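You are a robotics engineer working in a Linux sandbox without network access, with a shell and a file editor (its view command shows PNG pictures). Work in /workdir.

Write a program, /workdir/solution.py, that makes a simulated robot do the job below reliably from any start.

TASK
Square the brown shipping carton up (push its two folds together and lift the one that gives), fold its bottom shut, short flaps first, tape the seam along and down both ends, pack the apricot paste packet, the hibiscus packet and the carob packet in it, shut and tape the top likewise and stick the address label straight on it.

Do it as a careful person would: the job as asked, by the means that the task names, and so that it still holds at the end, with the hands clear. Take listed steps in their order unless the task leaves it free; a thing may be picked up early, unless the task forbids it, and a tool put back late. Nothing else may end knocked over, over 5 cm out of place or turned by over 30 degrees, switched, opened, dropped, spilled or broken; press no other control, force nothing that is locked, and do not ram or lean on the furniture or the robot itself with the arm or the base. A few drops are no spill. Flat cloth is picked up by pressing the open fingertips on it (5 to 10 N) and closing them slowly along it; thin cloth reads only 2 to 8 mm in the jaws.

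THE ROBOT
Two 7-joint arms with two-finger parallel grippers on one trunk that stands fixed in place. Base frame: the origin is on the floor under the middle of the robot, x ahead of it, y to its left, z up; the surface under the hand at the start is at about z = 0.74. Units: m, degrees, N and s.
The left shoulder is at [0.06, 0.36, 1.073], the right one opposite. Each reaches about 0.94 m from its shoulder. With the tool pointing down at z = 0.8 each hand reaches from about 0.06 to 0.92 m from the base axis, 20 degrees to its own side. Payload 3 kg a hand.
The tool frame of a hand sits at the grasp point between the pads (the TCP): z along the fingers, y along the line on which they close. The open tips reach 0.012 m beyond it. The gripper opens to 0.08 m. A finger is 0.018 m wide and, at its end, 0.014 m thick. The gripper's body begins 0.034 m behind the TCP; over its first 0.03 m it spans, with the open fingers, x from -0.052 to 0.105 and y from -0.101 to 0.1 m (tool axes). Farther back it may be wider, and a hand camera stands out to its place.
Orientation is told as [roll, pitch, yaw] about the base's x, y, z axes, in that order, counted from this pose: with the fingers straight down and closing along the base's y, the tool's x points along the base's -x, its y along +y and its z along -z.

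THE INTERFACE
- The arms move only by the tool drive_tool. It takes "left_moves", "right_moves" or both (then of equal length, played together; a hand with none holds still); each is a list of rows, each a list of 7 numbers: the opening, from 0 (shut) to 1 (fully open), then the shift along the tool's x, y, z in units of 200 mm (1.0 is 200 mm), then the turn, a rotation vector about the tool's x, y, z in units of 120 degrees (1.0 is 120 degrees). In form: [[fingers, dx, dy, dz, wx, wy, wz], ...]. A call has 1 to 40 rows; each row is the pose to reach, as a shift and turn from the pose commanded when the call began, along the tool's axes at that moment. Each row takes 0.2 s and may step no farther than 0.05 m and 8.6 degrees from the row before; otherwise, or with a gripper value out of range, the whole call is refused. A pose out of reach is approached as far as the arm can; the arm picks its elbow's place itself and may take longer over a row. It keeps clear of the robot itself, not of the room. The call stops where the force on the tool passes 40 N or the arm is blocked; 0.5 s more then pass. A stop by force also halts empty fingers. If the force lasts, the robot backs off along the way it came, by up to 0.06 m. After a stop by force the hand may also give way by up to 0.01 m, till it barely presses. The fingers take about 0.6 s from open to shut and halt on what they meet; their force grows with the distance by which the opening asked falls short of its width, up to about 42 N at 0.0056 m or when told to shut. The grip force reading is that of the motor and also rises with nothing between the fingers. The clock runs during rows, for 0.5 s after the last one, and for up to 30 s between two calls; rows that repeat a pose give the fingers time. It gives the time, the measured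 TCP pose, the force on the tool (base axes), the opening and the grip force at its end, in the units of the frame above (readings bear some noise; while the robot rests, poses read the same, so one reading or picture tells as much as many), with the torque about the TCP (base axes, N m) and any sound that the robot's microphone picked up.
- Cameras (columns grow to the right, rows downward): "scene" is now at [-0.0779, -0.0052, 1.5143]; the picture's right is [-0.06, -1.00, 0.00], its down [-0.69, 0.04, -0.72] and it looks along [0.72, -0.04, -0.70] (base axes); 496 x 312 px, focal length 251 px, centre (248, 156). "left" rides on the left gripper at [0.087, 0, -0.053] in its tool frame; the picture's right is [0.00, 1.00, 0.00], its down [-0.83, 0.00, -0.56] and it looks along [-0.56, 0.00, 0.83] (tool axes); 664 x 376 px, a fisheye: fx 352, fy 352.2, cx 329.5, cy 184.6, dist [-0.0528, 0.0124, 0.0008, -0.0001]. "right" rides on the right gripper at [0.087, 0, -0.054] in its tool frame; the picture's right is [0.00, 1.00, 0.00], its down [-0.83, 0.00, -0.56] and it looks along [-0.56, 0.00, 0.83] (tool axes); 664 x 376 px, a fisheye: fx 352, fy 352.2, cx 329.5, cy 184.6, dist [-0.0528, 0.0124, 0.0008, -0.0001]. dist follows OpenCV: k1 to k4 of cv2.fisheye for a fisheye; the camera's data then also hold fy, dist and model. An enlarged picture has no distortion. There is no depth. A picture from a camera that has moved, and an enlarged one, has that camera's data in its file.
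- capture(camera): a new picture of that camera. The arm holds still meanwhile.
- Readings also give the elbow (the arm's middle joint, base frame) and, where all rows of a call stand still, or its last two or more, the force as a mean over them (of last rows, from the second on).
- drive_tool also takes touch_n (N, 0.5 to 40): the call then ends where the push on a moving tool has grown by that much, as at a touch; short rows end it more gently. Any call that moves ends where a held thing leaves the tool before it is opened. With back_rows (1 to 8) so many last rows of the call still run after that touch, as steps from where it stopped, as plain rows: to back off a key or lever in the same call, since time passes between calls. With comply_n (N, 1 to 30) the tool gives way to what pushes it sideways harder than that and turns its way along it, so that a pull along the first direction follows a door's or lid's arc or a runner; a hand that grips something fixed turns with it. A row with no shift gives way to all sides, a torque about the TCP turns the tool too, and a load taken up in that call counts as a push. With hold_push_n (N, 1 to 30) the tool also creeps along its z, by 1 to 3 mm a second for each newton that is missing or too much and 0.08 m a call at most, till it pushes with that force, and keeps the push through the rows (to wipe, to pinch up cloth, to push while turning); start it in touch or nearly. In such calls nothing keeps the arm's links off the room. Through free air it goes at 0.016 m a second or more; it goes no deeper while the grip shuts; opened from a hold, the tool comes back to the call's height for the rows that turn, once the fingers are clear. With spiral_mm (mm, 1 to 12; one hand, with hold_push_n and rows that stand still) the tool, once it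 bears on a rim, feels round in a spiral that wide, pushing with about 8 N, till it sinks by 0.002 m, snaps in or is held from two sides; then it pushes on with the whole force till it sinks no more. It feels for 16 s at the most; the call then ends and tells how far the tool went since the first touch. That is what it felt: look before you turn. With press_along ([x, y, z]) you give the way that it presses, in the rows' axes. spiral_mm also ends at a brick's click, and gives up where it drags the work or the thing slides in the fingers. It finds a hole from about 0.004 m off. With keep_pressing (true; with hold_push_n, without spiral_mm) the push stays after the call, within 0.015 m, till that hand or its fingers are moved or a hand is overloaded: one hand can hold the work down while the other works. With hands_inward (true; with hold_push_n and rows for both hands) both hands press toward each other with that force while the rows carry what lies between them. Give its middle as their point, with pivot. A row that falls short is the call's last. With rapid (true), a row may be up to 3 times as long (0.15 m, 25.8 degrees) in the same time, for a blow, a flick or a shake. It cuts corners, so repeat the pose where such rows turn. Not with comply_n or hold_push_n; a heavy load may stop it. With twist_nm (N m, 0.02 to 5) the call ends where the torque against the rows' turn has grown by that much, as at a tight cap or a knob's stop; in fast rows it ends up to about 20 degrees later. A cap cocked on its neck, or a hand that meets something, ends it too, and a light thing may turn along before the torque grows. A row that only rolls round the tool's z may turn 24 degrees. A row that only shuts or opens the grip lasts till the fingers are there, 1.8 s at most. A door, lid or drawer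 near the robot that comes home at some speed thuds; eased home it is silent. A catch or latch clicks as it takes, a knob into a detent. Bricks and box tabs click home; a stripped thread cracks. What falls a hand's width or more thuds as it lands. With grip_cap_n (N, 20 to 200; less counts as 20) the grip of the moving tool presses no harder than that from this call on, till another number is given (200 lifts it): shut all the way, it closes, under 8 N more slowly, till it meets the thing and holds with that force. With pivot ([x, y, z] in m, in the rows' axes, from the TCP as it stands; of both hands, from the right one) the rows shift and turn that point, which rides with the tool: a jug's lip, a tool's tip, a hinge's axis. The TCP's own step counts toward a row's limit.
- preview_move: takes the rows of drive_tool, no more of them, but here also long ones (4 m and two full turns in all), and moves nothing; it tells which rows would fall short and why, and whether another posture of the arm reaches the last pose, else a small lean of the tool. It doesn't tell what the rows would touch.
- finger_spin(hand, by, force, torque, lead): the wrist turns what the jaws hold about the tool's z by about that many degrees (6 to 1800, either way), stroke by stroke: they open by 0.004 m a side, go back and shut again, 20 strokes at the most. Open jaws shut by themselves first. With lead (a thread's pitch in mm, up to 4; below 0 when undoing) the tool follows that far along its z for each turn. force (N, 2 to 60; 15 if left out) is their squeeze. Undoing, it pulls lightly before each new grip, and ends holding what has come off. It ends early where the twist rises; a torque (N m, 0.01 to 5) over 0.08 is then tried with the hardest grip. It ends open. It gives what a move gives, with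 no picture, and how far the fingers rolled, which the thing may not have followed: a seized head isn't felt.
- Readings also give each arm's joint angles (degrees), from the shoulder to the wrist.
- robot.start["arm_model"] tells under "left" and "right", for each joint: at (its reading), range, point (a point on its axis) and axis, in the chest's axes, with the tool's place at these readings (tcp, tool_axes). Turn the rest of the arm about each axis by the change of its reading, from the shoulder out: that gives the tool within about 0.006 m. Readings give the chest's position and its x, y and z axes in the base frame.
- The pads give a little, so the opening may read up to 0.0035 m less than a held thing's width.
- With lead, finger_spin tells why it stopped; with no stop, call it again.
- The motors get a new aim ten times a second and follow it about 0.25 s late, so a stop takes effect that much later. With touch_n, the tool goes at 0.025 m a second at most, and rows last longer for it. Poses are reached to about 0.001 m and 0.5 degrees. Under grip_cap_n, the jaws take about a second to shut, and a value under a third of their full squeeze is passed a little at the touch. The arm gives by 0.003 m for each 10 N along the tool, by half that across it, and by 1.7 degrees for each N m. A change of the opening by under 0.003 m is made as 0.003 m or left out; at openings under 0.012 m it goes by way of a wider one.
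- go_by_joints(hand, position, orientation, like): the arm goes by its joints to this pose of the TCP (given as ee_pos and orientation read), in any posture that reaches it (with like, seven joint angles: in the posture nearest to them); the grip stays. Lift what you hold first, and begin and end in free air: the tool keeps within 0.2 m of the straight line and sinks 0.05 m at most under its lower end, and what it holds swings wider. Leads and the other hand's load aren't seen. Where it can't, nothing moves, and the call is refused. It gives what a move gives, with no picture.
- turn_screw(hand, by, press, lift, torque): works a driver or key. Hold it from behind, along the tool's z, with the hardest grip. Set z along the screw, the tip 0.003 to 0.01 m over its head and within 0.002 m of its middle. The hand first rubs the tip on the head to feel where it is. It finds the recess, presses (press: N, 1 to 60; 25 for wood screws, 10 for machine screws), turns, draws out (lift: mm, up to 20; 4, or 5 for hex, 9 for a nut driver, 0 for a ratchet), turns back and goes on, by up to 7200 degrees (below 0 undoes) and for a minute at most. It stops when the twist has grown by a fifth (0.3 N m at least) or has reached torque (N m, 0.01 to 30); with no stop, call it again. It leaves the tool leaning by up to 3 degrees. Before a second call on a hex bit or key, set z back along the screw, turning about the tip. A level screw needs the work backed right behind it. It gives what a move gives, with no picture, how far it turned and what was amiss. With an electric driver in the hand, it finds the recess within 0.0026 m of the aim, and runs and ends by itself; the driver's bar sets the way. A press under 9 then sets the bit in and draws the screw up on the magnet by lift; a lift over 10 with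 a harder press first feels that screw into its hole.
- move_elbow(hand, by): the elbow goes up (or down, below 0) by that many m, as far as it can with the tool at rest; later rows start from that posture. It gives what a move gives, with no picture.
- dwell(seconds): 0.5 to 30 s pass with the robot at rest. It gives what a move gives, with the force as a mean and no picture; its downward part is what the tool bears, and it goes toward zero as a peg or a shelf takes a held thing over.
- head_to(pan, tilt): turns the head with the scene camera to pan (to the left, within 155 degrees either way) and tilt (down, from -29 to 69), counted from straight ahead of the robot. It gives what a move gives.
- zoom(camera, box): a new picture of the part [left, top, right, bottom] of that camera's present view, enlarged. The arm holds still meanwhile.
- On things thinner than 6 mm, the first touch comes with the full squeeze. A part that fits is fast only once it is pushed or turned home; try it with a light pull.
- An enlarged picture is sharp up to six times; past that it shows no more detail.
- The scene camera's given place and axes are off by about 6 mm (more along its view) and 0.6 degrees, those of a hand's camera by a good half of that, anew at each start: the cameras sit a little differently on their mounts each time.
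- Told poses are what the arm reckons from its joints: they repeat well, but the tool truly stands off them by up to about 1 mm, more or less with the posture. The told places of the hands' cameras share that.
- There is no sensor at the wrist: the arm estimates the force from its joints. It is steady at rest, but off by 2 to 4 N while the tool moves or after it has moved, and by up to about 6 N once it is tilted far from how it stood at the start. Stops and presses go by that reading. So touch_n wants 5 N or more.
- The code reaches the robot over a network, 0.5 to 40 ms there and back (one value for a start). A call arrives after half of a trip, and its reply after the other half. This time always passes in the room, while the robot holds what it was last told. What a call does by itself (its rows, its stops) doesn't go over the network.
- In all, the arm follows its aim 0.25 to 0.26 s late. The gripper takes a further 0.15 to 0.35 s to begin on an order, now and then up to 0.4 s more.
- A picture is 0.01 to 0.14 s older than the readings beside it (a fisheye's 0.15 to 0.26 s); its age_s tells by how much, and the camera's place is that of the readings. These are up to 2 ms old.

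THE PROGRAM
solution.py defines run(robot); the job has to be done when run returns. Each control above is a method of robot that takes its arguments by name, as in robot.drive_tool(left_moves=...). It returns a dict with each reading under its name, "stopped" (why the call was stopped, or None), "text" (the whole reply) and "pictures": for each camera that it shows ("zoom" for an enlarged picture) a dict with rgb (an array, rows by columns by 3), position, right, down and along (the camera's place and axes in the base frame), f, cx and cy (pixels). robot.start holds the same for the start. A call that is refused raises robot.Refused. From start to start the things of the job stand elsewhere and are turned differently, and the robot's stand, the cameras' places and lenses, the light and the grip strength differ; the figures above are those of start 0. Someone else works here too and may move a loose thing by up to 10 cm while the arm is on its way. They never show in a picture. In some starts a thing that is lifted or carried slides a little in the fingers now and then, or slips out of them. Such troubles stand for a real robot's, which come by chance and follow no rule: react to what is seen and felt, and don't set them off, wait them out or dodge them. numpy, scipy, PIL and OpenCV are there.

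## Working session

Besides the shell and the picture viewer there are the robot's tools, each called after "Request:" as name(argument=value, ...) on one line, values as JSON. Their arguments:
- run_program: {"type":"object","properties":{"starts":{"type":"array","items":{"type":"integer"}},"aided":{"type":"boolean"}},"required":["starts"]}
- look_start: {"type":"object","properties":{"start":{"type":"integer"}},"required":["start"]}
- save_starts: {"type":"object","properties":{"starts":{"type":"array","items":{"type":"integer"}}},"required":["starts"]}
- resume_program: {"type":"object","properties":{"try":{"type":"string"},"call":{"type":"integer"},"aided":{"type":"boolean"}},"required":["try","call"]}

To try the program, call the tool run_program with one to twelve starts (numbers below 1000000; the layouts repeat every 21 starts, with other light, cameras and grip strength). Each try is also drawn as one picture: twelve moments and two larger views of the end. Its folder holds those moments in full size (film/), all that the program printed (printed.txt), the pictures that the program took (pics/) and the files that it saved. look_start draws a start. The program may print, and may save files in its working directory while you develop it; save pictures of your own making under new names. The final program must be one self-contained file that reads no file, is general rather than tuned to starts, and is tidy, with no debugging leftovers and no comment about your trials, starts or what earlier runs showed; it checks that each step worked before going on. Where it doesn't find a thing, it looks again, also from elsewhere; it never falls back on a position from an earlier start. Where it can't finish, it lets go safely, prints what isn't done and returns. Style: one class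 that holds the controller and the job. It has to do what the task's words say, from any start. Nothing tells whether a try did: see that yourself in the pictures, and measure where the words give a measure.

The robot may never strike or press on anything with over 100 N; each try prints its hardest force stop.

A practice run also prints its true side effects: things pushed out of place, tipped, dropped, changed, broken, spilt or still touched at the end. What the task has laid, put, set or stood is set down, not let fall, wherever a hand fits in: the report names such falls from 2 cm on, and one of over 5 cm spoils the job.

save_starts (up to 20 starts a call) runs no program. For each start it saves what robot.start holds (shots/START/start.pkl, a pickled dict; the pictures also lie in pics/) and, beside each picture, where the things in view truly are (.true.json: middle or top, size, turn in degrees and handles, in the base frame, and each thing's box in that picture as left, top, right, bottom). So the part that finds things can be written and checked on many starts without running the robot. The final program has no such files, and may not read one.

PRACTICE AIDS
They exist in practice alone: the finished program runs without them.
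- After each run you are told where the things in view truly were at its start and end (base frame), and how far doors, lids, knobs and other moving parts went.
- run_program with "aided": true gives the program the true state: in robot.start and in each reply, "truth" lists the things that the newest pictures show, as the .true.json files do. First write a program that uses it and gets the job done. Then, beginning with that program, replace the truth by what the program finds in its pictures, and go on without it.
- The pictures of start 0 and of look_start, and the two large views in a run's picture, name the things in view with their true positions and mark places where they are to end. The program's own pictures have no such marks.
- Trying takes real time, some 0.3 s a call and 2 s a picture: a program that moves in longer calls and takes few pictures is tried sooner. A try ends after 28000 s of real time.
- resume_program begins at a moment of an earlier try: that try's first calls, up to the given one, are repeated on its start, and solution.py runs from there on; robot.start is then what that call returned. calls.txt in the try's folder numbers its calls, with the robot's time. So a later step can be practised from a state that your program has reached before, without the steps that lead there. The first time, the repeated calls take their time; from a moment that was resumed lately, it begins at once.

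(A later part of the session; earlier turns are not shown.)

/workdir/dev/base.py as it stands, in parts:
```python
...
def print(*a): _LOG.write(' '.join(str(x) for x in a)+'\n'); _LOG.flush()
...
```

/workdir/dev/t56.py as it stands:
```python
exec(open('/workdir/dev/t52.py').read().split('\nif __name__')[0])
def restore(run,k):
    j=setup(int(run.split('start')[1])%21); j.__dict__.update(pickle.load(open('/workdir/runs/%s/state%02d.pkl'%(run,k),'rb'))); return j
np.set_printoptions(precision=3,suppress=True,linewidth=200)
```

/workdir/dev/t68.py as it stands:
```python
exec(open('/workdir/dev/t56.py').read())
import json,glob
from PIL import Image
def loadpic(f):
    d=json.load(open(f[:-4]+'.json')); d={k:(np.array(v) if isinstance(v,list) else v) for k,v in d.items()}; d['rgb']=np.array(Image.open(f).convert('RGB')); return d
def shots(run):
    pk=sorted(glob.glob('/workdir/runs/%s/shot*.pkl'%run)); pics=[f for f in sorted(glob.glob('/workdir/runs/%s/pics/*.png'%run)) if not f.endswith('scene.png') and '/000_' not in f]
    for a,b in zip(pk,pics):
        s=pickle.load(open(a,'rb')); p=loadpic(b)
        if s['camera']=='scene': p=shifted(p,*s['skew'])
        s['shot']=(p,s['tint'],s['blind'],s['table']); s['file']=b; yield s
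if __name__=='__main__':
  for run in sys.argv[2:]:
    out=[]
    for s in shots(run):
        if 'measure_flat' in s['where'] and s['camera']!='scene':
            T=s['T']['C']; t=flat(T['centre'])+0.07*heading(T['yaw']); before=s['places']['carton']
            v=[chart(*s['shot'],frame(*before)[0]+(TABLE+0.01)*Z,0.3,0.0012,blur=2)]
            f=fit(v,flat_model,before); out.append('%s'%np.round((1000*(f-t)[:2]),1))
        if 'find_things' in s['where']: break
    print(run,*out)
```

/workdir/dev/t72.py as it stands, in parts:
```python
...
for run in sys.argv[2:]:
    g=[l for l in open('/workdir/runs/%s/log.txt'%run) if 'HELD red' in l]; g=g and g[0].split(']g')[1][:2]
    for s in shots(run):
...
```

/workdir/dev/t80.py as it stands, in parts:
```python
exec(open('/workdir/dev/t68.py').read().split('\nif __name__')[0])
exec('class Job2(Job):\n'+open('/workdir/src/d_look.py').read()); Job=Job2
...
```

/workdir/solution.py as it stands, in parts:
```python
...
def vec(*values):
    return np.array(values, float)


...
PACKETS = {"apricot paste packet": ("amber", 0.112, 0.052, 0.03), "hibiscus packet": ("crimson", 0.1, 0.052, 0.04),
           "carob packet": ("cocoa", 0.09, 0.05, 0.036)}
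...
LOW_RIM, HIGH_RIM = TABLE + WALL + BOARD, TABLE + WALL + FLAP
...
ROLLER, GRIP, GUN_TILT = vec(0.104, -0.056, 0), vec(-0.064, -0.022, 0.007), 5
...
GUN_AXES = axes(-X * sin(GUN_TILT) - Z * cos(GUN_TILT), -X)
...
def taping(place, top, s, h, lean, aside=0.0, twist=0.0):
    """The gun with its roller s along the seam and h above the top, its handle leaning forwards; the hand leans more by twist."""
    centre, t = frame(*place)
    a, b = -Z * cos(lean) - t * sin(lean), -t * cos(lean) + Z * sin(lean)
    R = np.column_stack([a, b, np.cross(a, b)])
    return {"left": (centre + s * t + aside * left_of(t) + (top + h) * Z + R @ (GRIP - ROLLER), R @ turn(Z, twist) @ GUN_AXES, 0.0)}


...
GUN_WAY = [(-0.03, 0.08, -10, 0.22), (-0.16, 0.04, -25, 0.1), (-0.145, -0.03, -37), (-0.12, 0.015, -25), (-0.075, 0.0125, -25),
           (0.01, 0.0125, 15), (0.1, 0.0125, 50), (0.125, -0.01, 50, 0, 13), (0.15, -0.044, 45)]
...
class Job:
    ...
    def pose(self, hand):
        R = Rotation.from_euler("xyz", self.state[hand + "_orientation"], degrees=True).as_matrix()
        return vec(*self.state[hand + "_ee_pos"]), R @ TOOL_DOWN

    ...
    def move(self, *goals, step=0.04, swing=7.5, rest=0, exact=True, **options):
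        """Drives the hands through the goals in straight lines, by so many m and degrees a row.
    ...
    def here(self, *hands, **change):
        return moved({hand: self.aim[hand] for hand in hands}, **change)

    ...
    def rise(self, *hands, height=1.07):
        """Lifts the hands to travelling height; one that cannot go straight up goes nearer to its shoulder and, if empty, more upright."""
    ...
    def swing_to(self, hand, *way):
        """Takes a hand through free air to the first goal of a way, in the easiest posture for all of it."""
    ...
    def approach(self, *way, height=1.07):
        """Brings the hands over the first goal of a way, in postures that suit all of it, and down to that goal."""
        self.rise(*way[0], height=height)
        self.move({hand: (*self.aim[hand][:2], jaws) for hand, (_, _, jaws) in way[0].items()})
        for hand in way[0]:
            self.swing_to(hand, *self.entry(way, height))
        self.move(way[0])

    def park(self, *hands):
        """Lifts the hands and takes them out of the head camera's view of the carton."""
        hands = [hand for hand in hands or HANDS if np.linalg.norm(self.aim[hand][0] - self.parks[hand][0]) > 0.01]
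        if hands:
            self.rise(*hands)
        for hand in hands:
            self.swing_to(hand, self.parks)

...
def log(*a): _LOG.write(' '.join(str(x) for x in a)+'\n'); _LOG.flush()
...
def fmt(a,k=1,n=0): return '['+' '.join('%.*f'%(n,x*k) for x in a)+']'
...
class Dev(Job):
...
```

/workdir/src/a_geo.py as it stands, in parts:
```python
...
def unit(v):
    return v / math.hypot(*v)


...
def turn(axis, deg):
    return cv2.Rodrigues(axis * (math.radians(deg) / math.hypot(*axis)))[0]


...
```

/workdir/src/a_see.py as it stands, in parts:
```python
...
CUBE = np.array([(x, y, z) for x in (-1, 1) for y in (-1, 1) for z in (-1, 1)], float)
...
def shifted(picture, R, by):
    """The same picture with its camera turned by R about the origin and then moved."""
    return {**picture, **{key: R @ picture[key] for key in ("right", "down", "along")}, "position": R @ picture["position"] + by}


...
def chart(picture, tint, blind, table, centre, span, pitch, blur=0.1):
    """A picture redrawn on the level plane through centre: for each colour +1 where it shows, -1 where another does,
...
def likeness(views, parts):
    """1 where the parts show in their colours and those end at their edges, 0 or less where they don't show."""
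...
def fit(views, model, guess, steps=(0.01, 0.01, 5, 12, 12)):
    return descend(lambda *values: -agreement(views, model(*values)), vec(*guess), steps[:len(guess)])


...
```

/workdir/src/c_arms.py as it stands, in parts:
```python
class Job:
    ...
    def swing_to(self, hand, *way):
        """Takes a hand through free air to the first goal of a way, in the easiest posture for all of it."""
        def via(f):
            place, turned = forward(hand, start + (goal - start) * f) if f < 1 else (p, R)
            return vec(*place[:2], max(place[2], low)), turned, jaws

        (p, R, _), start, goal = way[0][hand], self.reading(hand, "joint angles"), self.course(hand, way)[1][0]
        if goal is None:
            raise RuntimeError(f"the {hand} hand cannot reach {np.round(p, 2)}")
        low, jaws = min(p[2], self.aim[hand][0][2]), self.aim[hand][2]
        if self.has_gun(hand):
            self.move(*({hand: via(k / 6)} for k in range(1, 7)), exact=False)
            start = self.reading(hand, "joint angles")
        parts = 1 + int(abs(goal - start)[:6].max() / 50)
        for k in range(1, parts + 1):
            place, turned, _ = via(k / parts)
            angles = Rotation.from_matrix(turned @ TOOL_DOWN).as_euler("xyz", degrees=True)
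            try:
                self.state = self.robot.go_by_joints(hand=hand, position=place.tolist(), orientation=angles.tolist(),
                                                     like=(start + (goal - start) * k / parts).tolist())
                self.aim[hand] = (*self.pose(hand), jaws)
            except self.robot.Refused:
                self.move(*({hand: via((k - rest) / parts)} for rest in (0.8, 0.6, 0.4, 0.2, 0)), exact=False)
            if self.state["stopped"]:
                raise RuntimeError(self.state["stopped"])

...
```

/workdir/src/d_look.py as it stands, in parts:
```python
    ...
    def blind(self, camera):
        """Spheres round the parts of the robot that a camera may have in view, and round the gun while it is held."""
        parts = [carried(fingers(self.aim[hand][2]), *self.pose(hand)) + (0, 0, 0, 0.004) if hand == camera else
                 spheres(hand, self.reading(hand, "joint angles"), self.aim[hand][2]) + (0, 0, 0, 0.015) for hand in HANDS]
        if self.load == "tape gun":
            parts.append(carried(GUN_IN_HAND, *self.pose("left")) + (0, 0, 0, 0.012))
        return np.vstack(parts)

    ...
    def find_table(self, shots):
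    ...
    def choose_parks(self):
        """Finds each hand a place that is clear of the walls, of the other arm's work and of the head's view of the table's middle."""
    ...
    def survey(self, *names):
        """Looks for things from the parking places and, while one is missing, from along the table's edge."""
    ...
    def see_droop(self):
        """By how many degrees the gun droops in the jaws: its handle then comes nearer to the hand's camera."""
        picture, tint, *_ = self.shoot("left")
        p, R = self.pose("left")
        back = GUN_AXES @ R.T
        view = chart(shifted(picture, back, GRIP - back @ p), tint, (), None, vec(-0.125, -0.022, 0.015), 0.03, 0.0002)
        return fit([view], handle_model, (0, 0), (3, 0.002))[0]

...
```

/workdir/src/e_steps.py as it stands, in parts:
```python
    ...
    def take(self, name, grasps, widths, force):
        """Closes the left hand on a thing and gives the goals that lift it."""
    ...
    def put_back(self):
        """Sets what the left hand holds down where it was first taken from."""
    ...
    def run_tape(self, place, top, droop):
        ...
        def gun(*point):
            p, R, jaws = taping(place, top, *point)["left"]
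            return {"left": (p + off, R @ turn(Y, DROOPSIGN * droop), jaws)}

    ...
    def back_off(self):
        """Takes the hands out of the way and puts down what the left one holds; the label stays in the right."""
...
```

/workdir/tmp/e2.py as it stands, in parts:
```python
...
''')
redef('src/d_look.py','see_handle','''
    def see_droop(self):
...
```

```bash
cd /workdir; sed -i 's/DROOPSIGN \* droop/-droop/' src/e_steps.py; sed -i 's/if self.load == "tape gun":$/if self.has_gun("left"):/' src/d_look.py; git diff 2>/dev/null | head -0; cat > tmp/x3.py <<'E'

def trial(s,*a):
    s.find_table([(picture, s.tint[camera], s.blind(camera), None) for camera, picture in s.robot.start["pictures"].items()]); s.choose_parks(); s.survey('carton','tape gun',*PACKETS)
    dock=vec(0.69,0,26) if abs(s.table[2])<25 else vec(0.535,0.38,10)
    def tell(what):
        v=s.see_droop(); t=s.robot.T['red tape gun']; p,R=s.pose('left')
        log('   EXP',what,'seen %.1f'%v,'centre in gun frame',fmt(GUN_AXES@R.T@(vec(*t['centre'])-p)+GRIP,1000,1),'tilt',t['tilt'],'hand %.0f'%math.degrees(math.acos((R@GUN_AXES.T)[2,2])))
    for k in range(2):
      try:
        lift=s.take("tape gun", gun_grasps, (0.015, 0.028), 200); tell('seated')
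        s.move(*lift, step=0.008); tell('lifted')
        s.rise('left',height=1.13); tell('high')
        s.swing_to('left',*(taping(dock,HIGH_RIM,*q) for q in GUN_WAY)); tell('over')
        s.approach(*s.homes['tape gun'][::-1],height=1.13); tell('back')
        s.load='x'
        for step in (0.025,0.03,0.035,0.04)[:4*k]:
            s.move(s.here('left',by=0.1*Z-0.03*X),step=step,exact=False); tell('shaken'); s.move(s.homes['tape gun'][1],step=0.01)
        s.load='tape gun'
        s.put_back(); s.park()
      except RuntimeError as e: log('   EXP failed',e); s.back_off()
Dev.drive=trial
E
dev/mk.sh 0 99 3; cat tmp/x3.py >> solution.py
```

```text
(no output)
```

Request:
run_program(starts=[12,14,16], aided=true)

```text
start 12: the program ran to its end; ended at 200 s after 110 calls; force stops 0; side effects: none; picture: runs/089_start12/film.png
truly, at the start (base frame, m): brown shipping carton middle [0.715, -0.007, 0.742], turned -110.0 degrees; apricot paste packet middle [0.677, 0.433, 0.759], turned 6.0 degrees; brown shipping carton inside top [0.673, 0.008, 0.813], turned -110.0 degrees; hibiscus packet middle [0.686, 0.349, 0.764], turned 6.0 degrees; carob packet middle [0.695, 0.264, 0.762], turned 6.0 degrees; address label middle [0.648, -0.343, 0.815], turned -91.0 degrees; brown shipping carton back wall middle [0.667, -0.139, 0.751], turned to 178.0 degrees (shut 90.0, open 0.0); brown shipping carton back bottom flap middle [0.586, -0.109, 0.751], turned to 0.0 degrees (shut 90.0, open 0.0); brown shipping carton right bottom flap middle [0.578, -0.143, 0.744], turned to -0.0 degrees (shut 90.0, open 0.0); brown shipping carton back top flap middle [0.748, -0.168, 0.751], turned to 0.0 degrees (shut 90.0, open 0.0); packet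 tray middle [0.686, 0.349, 0.746], turned -84.0 degrees; label feeder middle [0.674, -0.344, 0.777], turned -91.0 degrees; brown shipping carton front bottom flap middle [0.634, 0.022, 0.742], turned to 0.0 degrees (shut 90.0, open 0.0); brown shipping carton left wall middle [0.727, 0.026, 0.748], turned to 2.0 degrees (shut 90.0, open 0.0); brown shipping carton front top flap middle [0.796, -0.037, 0.742], turned to 0.0 degrees (shut 90.0, open 0.0); brown shipping carton left bottom flap middle [0.65, 0.054, 0.748], turned to 0.0 degrees (shut 90.0, open 0.0)
truly, at the end (base frame, m): brown shipping carton middle [0.715, -0.007, 0.742], turned -110.0 degrees; apricot paste packet middle [0.677, 0.433, 0.759], turned 6.0 degrees; brown shipping carton inside top [0.673, 0.008, 0.813], turned -110.0 degrees; hibiscus packet middle [0.686, 0.349, 0.764], turned 6.0 degrees; carob packet middle [0.695, 0.264, 0.762], turned 6.0 degrees; address label middle [0.648, -0.343, 0.815], turned -91.0 degrees; label feeder middle [0.674, -0.344, 0.777], turned -91.0 degrees
truly, parts that move: brown shipping carton back wall turns from 90 (shut) to 0 (open) degrees: 178 at the start, 178 to 178 on the way, 178 at the end; brown shipping carton back bottom flap turns from 90 (shut) to 0 (open) degrees: 0 at the start, 0 to 0 on the way, 0 at the end; brown shipping carton right bottom flap turns from 90 (shut) to 0 (open) degrees: -0 at the start, -0 to -0 on the way, -0 at the end; brown shipping carton back top flap turns from 90 (shut) to 0 (open) degrees: 0 at the start, 0 to 0 on the way, 0 at the end; brown shipping carton front bottom flap turns from 90 (shut) to 0 (open) degrees: 0 at the start, 0 to 0 on the way, 0 at the end; brown shipping carton left wall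 turns from 90 (shut) to 0 (open) degrees: 2 at the start, 2 to 2 on the way, 2 at the end; brown shipping carton front top flap turns from 90 (shut) to 0 (open) degrees: 0 at the start, 0 to 0 on the way, 0 at the end; brown shipping carton left bottom flap turns from 90 (shut) to 0 (open) degrees: 0 at the start, 0 to 0 on the way, 0 at the end

start 14: the program ran to its end; ended at 199 s after 106 calls; force stops 0; side effects: none; picture: runs/089_start14/film.png
truly, at the start (base frame, m): brown shipping carton middle [0.697, 0.092, 0.742], turned -78.0 degrees; apricot paste packet middle [0.686, 0.349, 0.759], turned 171.0 degrees; brown shipping carton inside top [0.653, 0.083, 0.813], turned -78.0 degrees; hibiscus packet middle [0.699, 0.433, 0.764], turned 171.0 degrees; carob packet middle [0.712, 0.517, 0.762], turned 171.0 degrees; address label middle [0.66, -0.321, 0.815], turned -56.0 degrees; brown shipping carton back bottom flap middle [0.641, -0.062, 0.751], turned to 0.0 degrees (shut 90.0, open 0.0); brown shipping carton back wall middle [0.725, -0.045, 0.751], turned to 178.0 degrees (shut 90.0, open 0.0); label feeder middle [0.681, -0.306, 0.777], turned -56.0 degrees; brown shipping carton front bottom flap middle [0.612, 0.075, 0.742], turned to 0.0 degrees (shut 90.0, open 0.0); brown shipping carton left bottom flap middle [0.609, 0.11, 0.748], turned to 0.0 degrees (shut 90.0, open 0.0); packet tray middle [0.699, 0.433, 0.746], turned 81.0 degrees; brown shipping carton back top flap middle [0.81, -0.027, 0.751], turned to 0.0 degrees (shut 90.0, open 0.0); brown shipping carton left wall middle [0.69, 0.127, 0.748], turned to 2.0 degrees (shut 90.0, open 0.0); brown shipping carton front top flap middle [0.781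, 0.11, 0.742], turned to 0.0 degrees (shut 90.0, open 0.0); brown shipping carton left top flap middle [0.77, 0.144, 0.748], turned to 0.0 degrees (shut 90.0, open 0.0)
truly, at the end (base frame, m): brown shipping carton middle [0.697, 0.092, 0.742], turned -78.0 degrees; apricot paste packet middle [0.686, 0.349, 0.759], turned 171.0 degrees; brown shipping carton inside top [0.653, 0.083, 0.813], turned -78.0 degrees; hibiscus packet middle [0.699, 0.433, 0.764], turned 171.0 degrees; carob packet middle [0.712, 0.517, 0.762], turned 171.0 degrees; address label middle [0.66, -0.321, 0.815], turned -56.0 degrees; label feeder middle [0.681, -0.306, 0.777], turned -56.0 degrees; packet tray middle [0.699, 0.433, 0.746], turned 81.0 degrees
truly, parts that move: brown shipping carton back bottom flap turns from 90 (shut) to 0 (open) degrees: 0 at the start, 0 to 0 on the way, 0 at the end; brown shipping carton back wall turns from 90 (shut) to 0 (open) degrees: 178 at the start, 178 to 178 on the way, 178 at the end; brown shipping carton front bottom flap turns from 90 (shut) to 0 (open) degrees: 0 at the start, 0 to 0 on the way, 0 at the end; brown shipping carton left bottom flap turns from 90 (shut) to 0 (open) degrees: 0 at the start, 0 to 0 on the way, 0 at the end; brown shipping carton back top flap turns from 90 (shut) to 0 (open) degrees: 0 at the start, 0 to 0 on the way, 0 at the end; brown shipping carton left wall turns from 90 (shut) to 0 (open) degrees: 2 at the start, 2 to 2 on the way, 2 at the end; brown shipping carton front top flap turns from 90 (shut) to 0 (open) degrees: 0 at the start, 0 to 0 on the way, 0 at the end; brown shipping carton left top flap turns from 90 (shut) to 0 (open) degrees: 0 at the start, 0 to 0 on the way, 0 at the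 end

start 16: the program crashed; ended at 101 s after 50 calls; force stops 1, the hardest at 40 N; side effects: none; picture: runs/089_start16/film.png
truly, at the start (base frame, m): brown shipping carton middle [0.587, 0.387, 0.742], turned -44.0 degrees; apricot paste packet middle [0.299, 0.68, 0.759], turned 39.0 degrees; brown shipping carton inside top [0.555, 0.355, 0.813], turned -44.0 degrees; hibiscus packet middle [0.353, 0.614, 0.764], turned 39.0 degrees; carob packet middle [0.407, 0.548, 0.762], turned 39.0 degrees; address label middle [0.802, 0.111, 0.815], turned -32.0 degrees; brown shipping carton left bottom flap middle [0.504, 0.353, 0.748], turned to 0.0 degrees (shut 90.0, open 0.0); brown shipping carton front bottom flap middle [0.526, 0.325, 0.742], turned to 0.0 degrees (shut 90.0, open 0.0); brown shipping carton left wall middle [0.561, 0.412, 0.748], turned to 2.0 degrees (shut 90.0, open 0.0); packet tray middle [0.353, 0.614, 0.746], turned -51.0 degrees; brown shipping carton left top flap middle [0.619, 0.471, 0.748], turned to 0.0 degrees (shut 90.0, open 0.0); brown shipping carton front top flap middle [0.647, 0.449, 0.742], turned to 0.0 degrees (shut 90.0, open 0.0); brown shipping carton back bottom flap middle [0.626, 0.228, 0.751], turned to 0.0 degrees (shut 90.0, open 0.0); brown shipping carton right bottom flap middle [0.654, 0.206, 0.744], turned to -0.0 degrees (shut 90.0, open 0.0); brown shipping carton back wall middle [0.687, 0.289, 0.751], turned to 178.0 degrees (shut 90.0, open 0.0); red tape gun middle [0.484, 0.776, 0.769], turned -45.0 degrees
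truly, at the end (base frame, m): brown shipping carton middle [0.587, 0.387, 0.742], turned -44.0 degrees; apricot paste packet middle [0.299, 0.68, 0.759], turned 39.0 degrees; brown shipping carton inside top [0.555, 0.355, 0.813], turned -44.0 degrees; hibiscus packet middle [0.353, 0.614, 0.764], turned 39.0 degrees; carob packet middle [0.407, 0.548, 0.762], turned 39.0 degrees; address label middle [0.802, 0.111, 0.815], turned -32.0 degrees; red tape gun middle [0.497, 0.774, 0.769], turned -43.0 degrees; packet tray middle [0.353, 0.614, 0.746], turned -51.0 degrees; brown shipping carton left top flap middle [0.619, 0.471, 0.748], turned to 0.0 degrees (shut 90.0, open 0.0); brown shipping carton front top flap middle [0.647, 0.449, 0.742], turned to 0.0 degrees (shut 90.0, open 0.0); brown shipping carton left wall middle [0.561, 0.412, 0.748], turned to 2.0 degrees (shut 90.0, open 0.0); large halva tin middle [0.682, 1.121, 0.785], turned -45.0 degrees; brown shipping carton left bottom flap middle [0.504, 0.353, 0.748], turned to 0.0 degrees (shut 90.0, open 0.0)
truly, parts that move: brown shipping carton left bottom flap turns from 90 (shut) to 0 (open) degrees: 0 at the start, 0 to 0 on the way, 0 at the end; brown shipping carton front bottom flap turns from 90 (shut) to 0 (open) degrees: 0 at the start, 0 to 0 on the way, 0 at the end; brown shipping carton left wall turns from 90 (shut) to 0 (open) degrees: 2 at the start, 2 to 2 on the way, 2 at the end; brown shipping carton left top flap turns from 90 (shut) to 0 (open) degrees: 0 at the start, 0 to 0 on the way, 0 at the end; brown shipping carton front top flap turns from 90 (shut) to 0 (open) degrees: 0 at the start, 0 to 0 on the way, 0 at the end; brown shipping carton back bottom flap turns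 from 90 (shut) to 0 (open) degrees: 0 at the start, 0 to 0 on the way, 0 at the end; brown shipping carton right bottom flap turns from 90 (shut) to 0 (open) degrees: -0 at the start, -0 to -0 on the way, -0 at the end; brown shipping carton back wall turns from 90 (shut) to 0 (open) degrees: 178 at the start, 178 to 178 on the way, 178 at the end
Traceback (most recent call last):
  File "solution.py", line 1656, in trial
    s.put_back(); s.park()
    ~~~~~~~~~~^^
  File "solution.py", line 1277, in put_back
    self.move(moved(goal, 0.003 * Z), step=0.008, swing=5)
    ~~~~~~~~~^^^^^^^^^^^^^^^^^^^^^^^^^^^^^^^^^^^^^^^^^^^^^
  File "solution.py", line 680, in move
    raise RuntimeError(failed)
RuntimeError: stopped in row 11 (left hand): the force on the tool passed its limit at 40 N (the readings are from after the stop); the commanded pose is now the measured one

During handling of the above exception, another exception occurred:

Traceback (most recent call last):
  File "solution.py", line 1637, in run
    j.drive(first,99,3)
    ~~~~~~~^^^^^^^^^^^^
  File "solution.py", line 1657, in trial
    except RuntimeError as e: log('   EXP failed',e); s.back_off()
                                                      ~~~~~~~~~~^^
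  File "solution.py", line 1616, in back_off
    try: super().back_off()
         ~~~~~~~~~~~~~~~~^^
  File "solution.py", line 1491, in back_off
    self.put_back()
    ~~~~~~~~~~~~~^^
  File "solution.py", line 1279, in put_back
    self.move(moved(goal, 0.003 * Z, jaws=0.8), rest=3)
    ~~~~~~~~~^^^^^^^^^^^^^^^^^^^^^^^^^^^^^^^^^^^^^^^^^^
  File "solution.py", line 680, in move
    raise RuntimeError(failed)
RuntimeError: the left hand fell short of its goal
```

```bash
cd /workdir; for r in runs/089*; do echo $r; grep -h -E "EXP|NOTE|REFUSED" $r/log.txt | cut -c1-200; grep swing_to $r/log.txt | grep HELD | head -12 | sed 's/_run_module_as_main._run_code.trial.//' | cut -c1-190; done
```

```text
runs/089_start12
   EXP seated seen -10.3 centre in gun frame [-34.8 -5.4 -1.8] tilt 6 hand 10
   EXP lifted seen -10.0 centre in gun frame [-34.2 -4.4 -2.6] tilt 1 hand 0
   EXP high seen -10.0 centre in gun frame [-34.5 -5.1 -2.4] tilt 1 hand 0
   EXP over seen -8.1 centre in gun frame [-35.4 -4.5 -3.2] tilt 91 hand 90
   EXP back seen -9.0 centre in gun frame [-34.6 -4.4 -3.0] tilt 1 hand 0
   EXP seated seen -8.5 centre in gun frame [-34.5 -5.2 -0.5] tilt 7 hand 10
   EXP lifted seen -7.9 centre in gun frame [-34.3 -5.1 -0.4] tilt 0 hand 0
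   EXP high seen -8.6 centre in gun frame [-33.7 -4.6 -1.1] tilt 0 hand 0
   EXP over seen -6.5 centre in gun frame [-35.4 -4.3 -1.5] tilt 91 hand 90
   EXP back seen -7.2 centre in gun frame [-34.1 -5.0 -1.7] tilt 1 hand 0
   EXP shaken seen -6.7 centre in gun frame [-34.4 -4.9 -1.2] tilt 1 hand 0
   EXP shaken seen -6.4 centre in gun frame [-34.6 -4.3 -0.9] tilt 2 hand 0
   EXP shaken seen 4.2 centre in gun frame [-36.7 -4.5 -6.8] tilt 11 hand 0
   EXP shaken seen 4.3 centre in gun frame [-36.9 -4.9 -6.1] tilt 12 hand 0
#34 t60 swing_to dr | L[508 164 1150] F[-2 2 -4] T[0.18 0.09 0.45] o21.9 q[-6 -21 10 153 116 75 33] ||  HELD red t[-29 17 7]g22 tilt91/90
#35 t61 swing_to go | L[508 164 1150] F[-2 2 -4] T[0.14 0.11 0.49] o21.9 q[-6 -21 10 153 117 75 33] ||  HELD red t[-29 17 8]g22 tilt91/90
#39 t71 approach.swing_to dr | L[771 388 1130] F[-1 -0 -4] T[0.21 -0.04 -0.03] o21.9 q[-5 33 6 62 -6 87 -74] ||  HELD red t[-30 17 7]g22 tilt1/2
#40 t72 approach.swing_to dr | L[778 402 1131] F[-1 -1 -5] T[0.19 -0.07 0.06] o21.9 q[-5 34 5 61 -8 86 -77] ||  HELD red t[-30 17 7]g22 tilt1/0
#41 t73 approach.swing_to go | L[780 402 1130] F[-1 -0 -4] T[0.09 -0.05 0.09] o21.9 q[-10 35 13 60 -12 87 -75] ||  HELD red t[-30 17 7]g22 tilt1/0
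#47 t84 put_back.approach.swing_to dr | L[779 401 1130] F[-0 -2 -4] T[0.14 -0.05 -0.15] o21.9 q[-10 35 12 60 -12 87 -76] ||  C[715 -7 742] y-110 t0 HELD red t[-30 17 7]g22 tilt1/0
#48 t85 put_back.approach.swing_to go | L[779 401 1130] F[-0 -1 -5] T[0.12 -0.07 -0.15] o21.9 q[-10 35 12 60 -12 87 -76] ||  C[715 -7 742] y-110 t0 HELD red t[-30 17 7]g21 tilt1/0
#73 t137 swing_to dr | L[507 164 1150] F[-2 2 -4] T[0.07 0.13 0.33] o21.9 q[-8 -21 13 153 117 76 33] ||  C[715 -7 742] y-110 t0 HELD red t[-30 17 6]g22 tilt91/90
#74 t138 swing_to go | L[507 164 1150] F[-2 3 -4] T[0.07 0.12 0.23] o21.9 q[-6 -21 11 153 117 75 33] ||  C[715 -7 742] y-110 t0 HELD red t[-29 18 6]g22 tilt91/90
#78 t148 approach.swing_to dr | L[772 388 1130] F[-0 -1 -4] T[0.33 -0.02 0.06] o21.9 q[-5 34 6 62 -6 88 -74] ||  HELD red t[-31 17 5]g22 tilt2/2
#79 t149 approach.swing_to dr | L[779 401 1130] F[-1 -1 -4] T[0.11 -0.14 -0.05] o21.9 q[-5 35 6 60 -8 87 -77] ||  HELD red t[-31 17 5]g22 tilt1/0
#80 t150 approach.swing_to go | L[779 402 1130] F[-1 -1 -4] T[0.11 -0.06 -0.04] o21.9 q[-10 35 14 60 -13 87 -75] ||  HELD red t[-30 17 5]g21 tilt1/0
runs/089_start14
   EXP seated seen -10.0 centre in gun frame [-35.5 -4.9 -0.6] tilt 3 hand 5
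   EXP lifted seen -9.3 centre in gun frame [-35.7 -4.3 -0.5] tilt 1 hand 0
   EXP high seen -9.4 centre in gun frame [-34.8 -5.0 -1.2] tilt 1 hand 0
   EXP over seen -7.7 centre in gun frame [-34.9 -5.2 -0.3] tilt 91 hand 90
   EXP back seen -9.3 centre in gun frame [-35.0 -4.4 -1.4] tilt 1 hand 0
   EXP seated seen -11.4 centre in gun frame [-35.5 -4.6 -2.0] tilt 6 hand 10
   EXP lifted seen -13.8 centre in gun frame [-34.5 -4.3 -1.2] tilt 1 hand 0
   EXP high seen -13.5 centre in gun frame [-34.7 -4.8 -1.8] tilt 1 hand 0
   EXP over seen -11.4 centre in gun frame [-34.3 -5.1 -1.3] tilt 89 hand 90
   EXP back seen -12.8 centre in gun frame [-35.5 -4.8 -2.3] tilt 1 hand 0
   EXP shaken seen -12.4 centre in gun frame [-35.1 -4.7 -2.0] tilt 1 hand 0
   EXP shaken seen -12.5 centre in gun frame [-35.5 -4.7 -1.9] tilt 1 hand 0
   EXP shaken seen -12.2 centre in gun frame [-34.9 -4.7 -1.9] tilt 1 hand 0
   EXP shaken seen -12.8 centre in gun frame [-34.7 -4.8 -2.1] tilt 1 hand 0
#28 t56 swing_to dr | L[521 156 1156] F[0 -1 -5] T[0.04 -0.24 0.13] o22.0 q[-9 -17 12 148 109 77 25] || lw=2 HELD red t[-29 17 5]g22 tilt89/88
#29 t57 swing_to dr | L[507 164 1150] F[-0 0 -6] T[0.03 -0.26 0.14] o22.0 q[-7 -21 12 153 117 75 33] || lw=2 HELD red t[-29 17 5]g22 tilt91/90
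#30 t58 swing_to go | L[507 163 1151] F[0 -0 -6] T[-0.03 -0.32 0.04] o22.0 q[-5 -21 10 153 117 75 33] || lw=2 HELD red t[-30 17 5]g22 tilt91/90
#34 t69 approach.swing_to dr | L[762 369 1131] F[-1 0 -3] T[0.15 -0.06 0.06] o22.0 q[-5 32 5 64 2 87 -76] ||  HELD red t[-29 18 5]g22 tilt8/9
#35 t70 approach.swing_to dr | L[786 416 1130] F[0 -0 -4] T[0.18 -0.01 0.05] o22.0 q[-5 36 3 59 -7 86 -88] ||  HELD red t[-30 17 6]g22 tilt1/0
#36 t71 approach.swing_to go | L[787 414 1130] F[-0 1 -3] T[0.09 -0.05 0.02] o22.0 q[-7 36 8 58 -10 86 -87] ||  HELD red t[-29 17 5]g22 tilt1/0
#42 t82 put_back.approach.swing_to dr | L[786 415 1130] F[-1 0 -4] T[0.21 -0.18 -0.05] o22.0 q[-8 36 8 58 -10 86 -87] ||  C[697 92 742] y-78 t0 HELD red t[-29 18 6]g22 tilt1/0
#43 t83 put_back.approach.swing_to go | L[786 415 1130] F[-1 0 -4] T[0.19 -0.19 -0.05] o22.0 q[-8 36 8 58 -10 86 -87] ||  C[697 92 742] y-78 t0 HELD red t[-29 17 6]g22 tilt1/0
#68 t135 swing_to dr | L[513 161 1153] F[-1 -0 -5] T[0.07 -0.43 0.25] o22.0 q[-3 -19 7 151 113 75 29] || lw=2 C[697 92 742] y-78 t0 HELD red t[-30 17 6]g22 tilt88/89
#69 t136 swing_to dr | L[507 163 1150] F[-1 1 -4] T[0.15 -0.34 0.13] o22.0 q[-2 -21 7 153 116 74 33] || lw=2 C[697 92 742] y-78 t0 HELD red t[-29 17 6]g22 tilt89/90
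#70 t137 swing_to go | L[507 164 1150] F[-1 2 -4] T[0.23 -0.29 0.16] o22.0 q[-5 -21 10 153 116 75 33] || lw=2 C[697 92 742] y-78 t0 HELD red t[-30 17 6]g22 tilt89/90
#74 t147 approach.swing_to dr | L[762 369 1130] F[0 -1 -4] T[0.15 0.06 0.00] o22.0 q[-5 32 5 64 2 88 -77] ||  HELD red t[-30 17 7]g22 tilt10/10
runs/089_start16
   EXP seated seen -9.8 centre in gun frame [-35.0 -7.1 -0.3] tilt 0 hand 0
   EXP lifted seen -17.2 centre in gun frame [-39.8 -5.1 -25.3] tilt 12 hand 0
   EXP high seen -18.0 centre in gun frame [-39.7 -5.5 -26.0] tilt 13 hand 0
   EXP over seen -14.7 centre in gun frame [-38.6 -4.8 -24.4] tilt 103 hand 90
   EXP back seen -16.8 centre in gun frame [-40.2 -5.2 -26.5] tilt 13 hand 0
   NOTE 42 ['stopped in row 11 (left hand): the force on the tool passed its limit at 40 N (the readings are from after the stop); the commanded pose is now the measured one']
   EXP failed stopped in row 11 (left hand): the force on the tool passed its limit at 40 N (the readings are from after the stop); the commanded pose is now the measured one
#27 t52 swing_to dr | L[403 587 1150] F[2 2 -7] T[-0.11 -0.02 0.00] o21.6 q[-50 11 -11 116 58 133 31] ||  C[587 387 742] y-44 t0 HELD red t[-28 17 29]g26 tilt103/90
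#28 t53 swing_to go | L[404 588 1150] F[2 3 -7] T[-0.06 -0.01 -0.04] o21.6 q[-38 12 -22 116 59 134 30] ||  C[587 387 742] y-44 t0 HELD red t[-28 17 29]g26 tilt103/90
#32 t62 approach.swing_to dr | L[463 780 1130] F[1 1 -5] T[-0.06 0.34 0.08] o21.6 q[-31 4 -14 105 -4 72 -86] ||  HELD red t[-27 17 30]g27 tilt13/0
#33 t63 approach.swing_to go | L[462 780 1130] F[1 1 -5] T[0.03 0.29 0.17] o21.6 q[-31 4 -14 105 -4 72 -86] ||  HELD red t[-27 17 30]g26 tilt13/0
#39 t74 put_back.approach.swing_to dr | L[460 780 1130] F[2 1 -6] T[0.09 0.52 0.12] o21.6 q[-31 4 -15 105 -4 72 -87] ||  C[587 387 742] y-44 t0 HELD red t[-27 17 31]g26 tilt14/0
#40 t75 put_back.approach.swing_to go | L[462 780 1130] F[2 0 -6] T[0.07 0.57 0.12] o21.6 q[-31 4 -15 105 -4 72 -86] ||  C[587 387 742] y-44 t0 HELD red t[-27 17 31]g26 tilt14/0
#46 t91 back_off.back_off.put_back.approach.swing_to dr | L[462 780 1129] F[1 0 -6] T[0.11 0.33 0.07] o21.6 q[-30 4 -15 105 -4 71 -86] ||  C[587 387 742] y-44 t0 HELD red t[-28 17 27]g26 til
#47 t92 back_off.back_off.put_back.approach.swing_to go | L[461 780 1130] F[1 -1 -5] T[0.26 0.40 0.09] o21.6 q[-30 4 -15 105 -4 71 -86] ||  C[587 387 742] y-44 t0 HELD red t[-28 18 27]g26 ti
```

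```bash
cd /workdir; cat > dev/t81.py <<'E'
exec(open('/workdir/dev/t68.py').read().split('\nif __name__')[0])
def mk(top,hw):
    def m(droop,sunk,aside):
        return [("red", (CUBE*(0.064,hw,top/2)+(-0.126,-0.022,top/2-0.004)-GRIP)@turn(Y,droop).T+GRIP+(0,aside,-sunk))]
    return m
import time
for run in sys.argv[2:]:
    print(run); ex=[l.strip() for l in open('/workdir/runs/%s/log.txt'%run) if 'EXP' in l and 'seen' in l]
    S=[s for s in shots(run) if 'see_droop' in s['where'] or 'see_handle' in s['where']]
    for s,l in zip(S,ex):
        p={**s['shot'][0],'position':vec(0.087,0,-0.053),'right':Y,'down':unit(vec(-0.83,0,-0.56)),'along':unit(vec(-0.56,0,0.83))}
        out=[]
        view=chart(shifted(p,GUN_AXES,GRIP),s['tint'],(),None,vec(-0.115,-0.022,0.015),0.04,0.0002)
        for m in (mk(0.019,0.011),mk(0.013,0.011)):
            t=time.time(); v=fit([view],m,(0,0,0),(4,0.004,0.002)); out.append('%5.1f %5.1f %4.1f l%.2f'%(v[0],1000*v[1],1000*v[2],likeness([view],m(*v))))
        print('  ',' | '.join(out),'%.1fs'%(time.time()-t),l.split()[1],l[l.index('['):])
E
python3 dev/t81.py x 088_start12 088_start19 089_start12 089_start14 089_start16
```

```text
088_start12
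     0.2   9.8 -2.4 l0.95 |   0.2   3.8 -2.4 l0.95 0.0s seated [-34.9 -4.9 -2.6] tilt 4
    -0.9  10.1 -2.5 l0.94 |  -0.8   4.2 -2.3 l0.94 0.1s lifted [-34.7 -4.7 -2.1] tilt 12
    -1.8   9.7 -2.5 l0.95 |  -0.6   3.6 -2.4 l0.96 0.0s high [-34.8 -4.2 -1.4] tilt 12
    -0.6   8.2 -2.0 l0.95 |   0.4   3.4 -2.0 l0.95 0.0s edge [-34.7 -3.7 -2.1] tilt 53
     4.1  10.1 -2.3 l0.95 |   4.0   3.8 -2.3 l0.95 0.0s over [-37.5 -4.6 -4.9] tilt 94
    14.6  16.2 -2.4 l0.91 |  14.0   9.2 -2.4 l0.91 0.1s back [-37.9 -4.5 -6.7] tilt 16
    -1.5   9.7 -2.3 l0.95 |  -0.4   4.4 -2.3 l0.94 0.1s seated [-34.4 -4.6 -1.1] tilt 7
088_start19
     1.9   5.7 -3.0 l0.97 |   2.0  -0.3 -3.0 l0.97 0.0s seated [-33.5 -5.3 0.3] tilt 9
     0.6   4.9 -3.1 l0.98 |   0.5  -1.2 -3.1 l0.98 0.1s lifted [-33.8 -5.4 -0.6] tilt 12
     0.3   4.6 -3.1 l0.97 |   0.4  -1.6 -3.0 l0.97 0.1s high [-33.7 -5.1 -0.2] tilt 12
    -0.3   2.5 -2.7 l0.96 |   0.3  -2.5 -2.8 l0.95 0.1s edge [-33.5 -4.4 -0.2] tilt 53
     0.9   3.8 -2.8 l0.99 |   0.7  -2.3 -2.8 l0.99 0.1s over [-33.9 -4.3 -0.2] tilt 89
     1.8   5.2 -3.1 l0.98 |   2.1  -0.4 -3.0 l0.98 0.1s back [-34.0 -4.7 -0.2] tilt 12
     0.6   4.3 -2.9 l0.97 |   0.5  -1.8 -2.9 l0.97 0.1s seated [-34.7 -4.7 -1.0] tilt 9
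     2.0   5.3 -3.1 l0.98 |   2.0  -0.7 -3.1 l0.98 0.1s lifted [-34.3 -5.0 -1.1] tilt 12
     1.5   5.0 -3.1 l0.96 |   1.5  -1.1 -3.0 l0.96 0.1s high [-35.0 -5.0 -1.0] tilt 12
     0.1   2.2 -2.6 l0.96 |   0.4  -3.5 -2.6 l0.96 0.1s edge [-34.6 -4.9 -1.5] tilt 53
     1.3   3.8 -2.8 l0.99 |   1.3  -2.3 -2.8 l0.99 0.1s over [-35.1 -4.3 -1.1] tilt 90
     2.0   5.1 -3.1 l0.98 |   2.0  -0.9 -3.1 l0.98 0.1s back [-35.1 -4.8 -1.7] tilt 12
    41.8  33.9 -5.0 l0.55 |  42.3  27.0 -5.1 l0.53 0.1s shaken [-42.0 -5.2 -14.7] tilt 28
    43.0  35.6 -5.9 l0.44 |  43.7  29.1 -6.0 l0.42 0.1s shaken [-42.4 -5.1 -14.9] tilt 29
    23.5  -2.9 -3.7 l0.09 |  21.6 -12.2 -3.5 l0.11 0.2s shaken [-42.5 -4.3 -16.4] tilt 31
089_start12
    -1.3   9.7 -2.3 l0.95 |  -1.3   3.8 -2.3 l0.95 0.0s seated [-34.8 -5.4 -1.8] tilt 6 hand 10
    -0.6   9.8 -2.4 l0.94 |  -1.0   4.0 -2.5 l0.94 0.1s lifted [-34.2 -4.4 -2.6] tilt 1 hand 0
    -1.3   9.8 -2.6 l0.91 |  -0.1   3.8 -2.4 l0.91 0.1s high [-34.5 -5.1 -2.4] tilt 1 hand 0
     0.6   9.7 -2.2 l0.95 |   0.3   3.8 -2.4 l0.96 0.1s over [-35.4 -4.5 -3.2] tilt 91 hand 90
    -0.6   9.0 -2.4 l0.92 |  -0.2   3.8 -2.6 l0.93 0.1s back [-34.6 -4.4 -3.0] tilt 1 hand 0
    -0.6   9.7 -2.4 l0.96 |   0.2   3.8 -2.4 l0.96 0.1s seated [-34.5 -5.2 -0.5] tilt 7 hand 10
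     0.3   9.6 -2.4 l0.96 |   0.3   3.8 -2.4 l0.96 0.1s lifted [-34.3 -5.1 -0.4] tilt 0 hand 0
     0.4   9.3 -2.4 l0.93 |   0.7   3.6 -2.5 l0.93 0.1s high [-33.7 -4.6 -1.1] tilt 0 hand 0
     2.0   9.9 -2.3 l0.97 |   1.8   3.6 -2.3 l0.97 0.1s over [-35.4 -4.3 -1.5] tilt 91 hand 90
     1.0   9.7 -2.5 l0.96 |   1.0   3.7 -2.5 l0.96 0.1s back [-34.1 -5.0 -1.7] tilt 1 hand 0
     1.6   9.9 -2.5 l0.89 |   1.2   3.8 -2.5 l0.89 0.1s shaken [-34.4 -4.9 -1.2] tilt 1 hand 0
     2.2  10.0 -2.4 l0.88 |   1.5   3.8 -2.5 l0.88 0.1s shaken [-34.6 -4.3 -0.9] tilt 2 hand 0
    15.3  13.9 -2.6 l0.78 |  15.0   7.4 -2.6 l0.78 0.1s shaken [-36.7 -4.5 -6.8] tilt 11 hand 0
    16.1  14.7 -2.5 l0.78 |  15.5   7.8 -2.5 l0.78 0.1s shaken [-36.9 -4.9 -6.1] tilt 12 hand 0
089_start14
    -0.7  10.3 -2.3 l0.92 |   0.5   5.4 -2.4 l0.92 0.1s seated [-35.5 -4.9 -0.6] tilt 3 hand 5
    -0.2  10.4 -2.3 l0.91 |   0.6   4.8 -2.2 l0.91 0.0s lifted [-35.7 -4.3 -0.5] tilt 1 hand 0
    -0.2   9.8 -2.2 l0.90 |  -0.3   3.8 -2.1 l0.90 0.1s high [-34.8 -5.0 -1.2] tilt 1 hand 0
     1.0   9.9 -2.1 l0.96 |   0.3   3.4 -2.0 l0.96 0.0s over [-34.9 -5.2 -0.3] tilt 91 hand 90
     1.8  11.8 -2.3 l0.91 |   0.5   4.7 -2.3 l0.92 0.1s back [-35.0 -4.4 -1.4] tilt 1 hand 0
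    -2.5  10.4 -2.3 l0.89 |  -1.5   5.7 -2.3 l0.90 0.1s seated [-35.5 -4.6 -2.0] tilt 6 hand 10
    -2.5  11.1 -2.2 l0.89 |  -1.6   6.2 -2.2 l0.89 0.1s lifted [-34.5 -4.3 -1.2] tilt 1 hand 0
    -3.9   9.7 -2.1 l0.86 |  -2.7   4.7 -2.2 l0.86 0.1s high [-34.7 -4.8 -1.8] tilt 1 hand 0
    -3.1   9.6 -2.1 l0.93 |  -2.9   3.9 -2.1 l0.93 0.1s over [-34.3 -5.1 -1.3] tilt 89 hand 90
    -2.4  11.1 -2.2 l0.89 |  -1.9   5.9 -2.1 l0.90 0.0s back [-35.5 -4.8 -2.3] tilt 1 hand 0
    -1.8  11.3 -2.2 l0.79 |  -2.4   5.1 -2.2 l0.80 0.0s shaken [-35.1 -4.7 -2.0] tilt 1 hand 0
    -2.6  10.3 -2.3 l0.79 |  -2.0   5.1 -2.2 l0.80 0.1s shaken [-35.5 -4.7 -1.9] tilt 1 hand 0
    -3.2   9.6 -2.2 l0.79 |  -2.3   4.8 -2.2 l0.80 0.1s shaken [-34.9 -4.7 -1.9] tilt 1 hand 0
    -2.4  10.4 -2.3 l0.79 |  -2.4   4.6 -2.2 l0.79 0.1s shaken [-34.7 -4.8 -2.1] tilt 1 hand 0
089_start16
     0.8   9.8  2.5 l0.77 |  -0.7   2.1  2.7 l0.77 0.1s seated [-35.0 -7.1 -0.3] tilt 0 hand 0
    14.2  32.9  0.3 l0.92 |  14.3  26.8  0.3 l0.92 0.1s lifted [-39.8 -5.1 -25.3] tilt 12 hand 0
    13.4  31.8  0.3 l0.91 |  12.9  24.9  0.3 l0.91 0.1s high [-39.7 -5.5 -26.0] tilt 13 hand 0
    11.1  27.5  0.6 l0.88 |  11.0  21.3  0.6 l0.88 0.1s over [-38.6 -4.8 -24.4] tilt 103 hand 90
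    15.8  33.8  0.3 l0.91 |  15.4  27.1  0.3 l0.91 0.1s back [-40.2 -5.2 -26.5] tilt 13 hand 0
```

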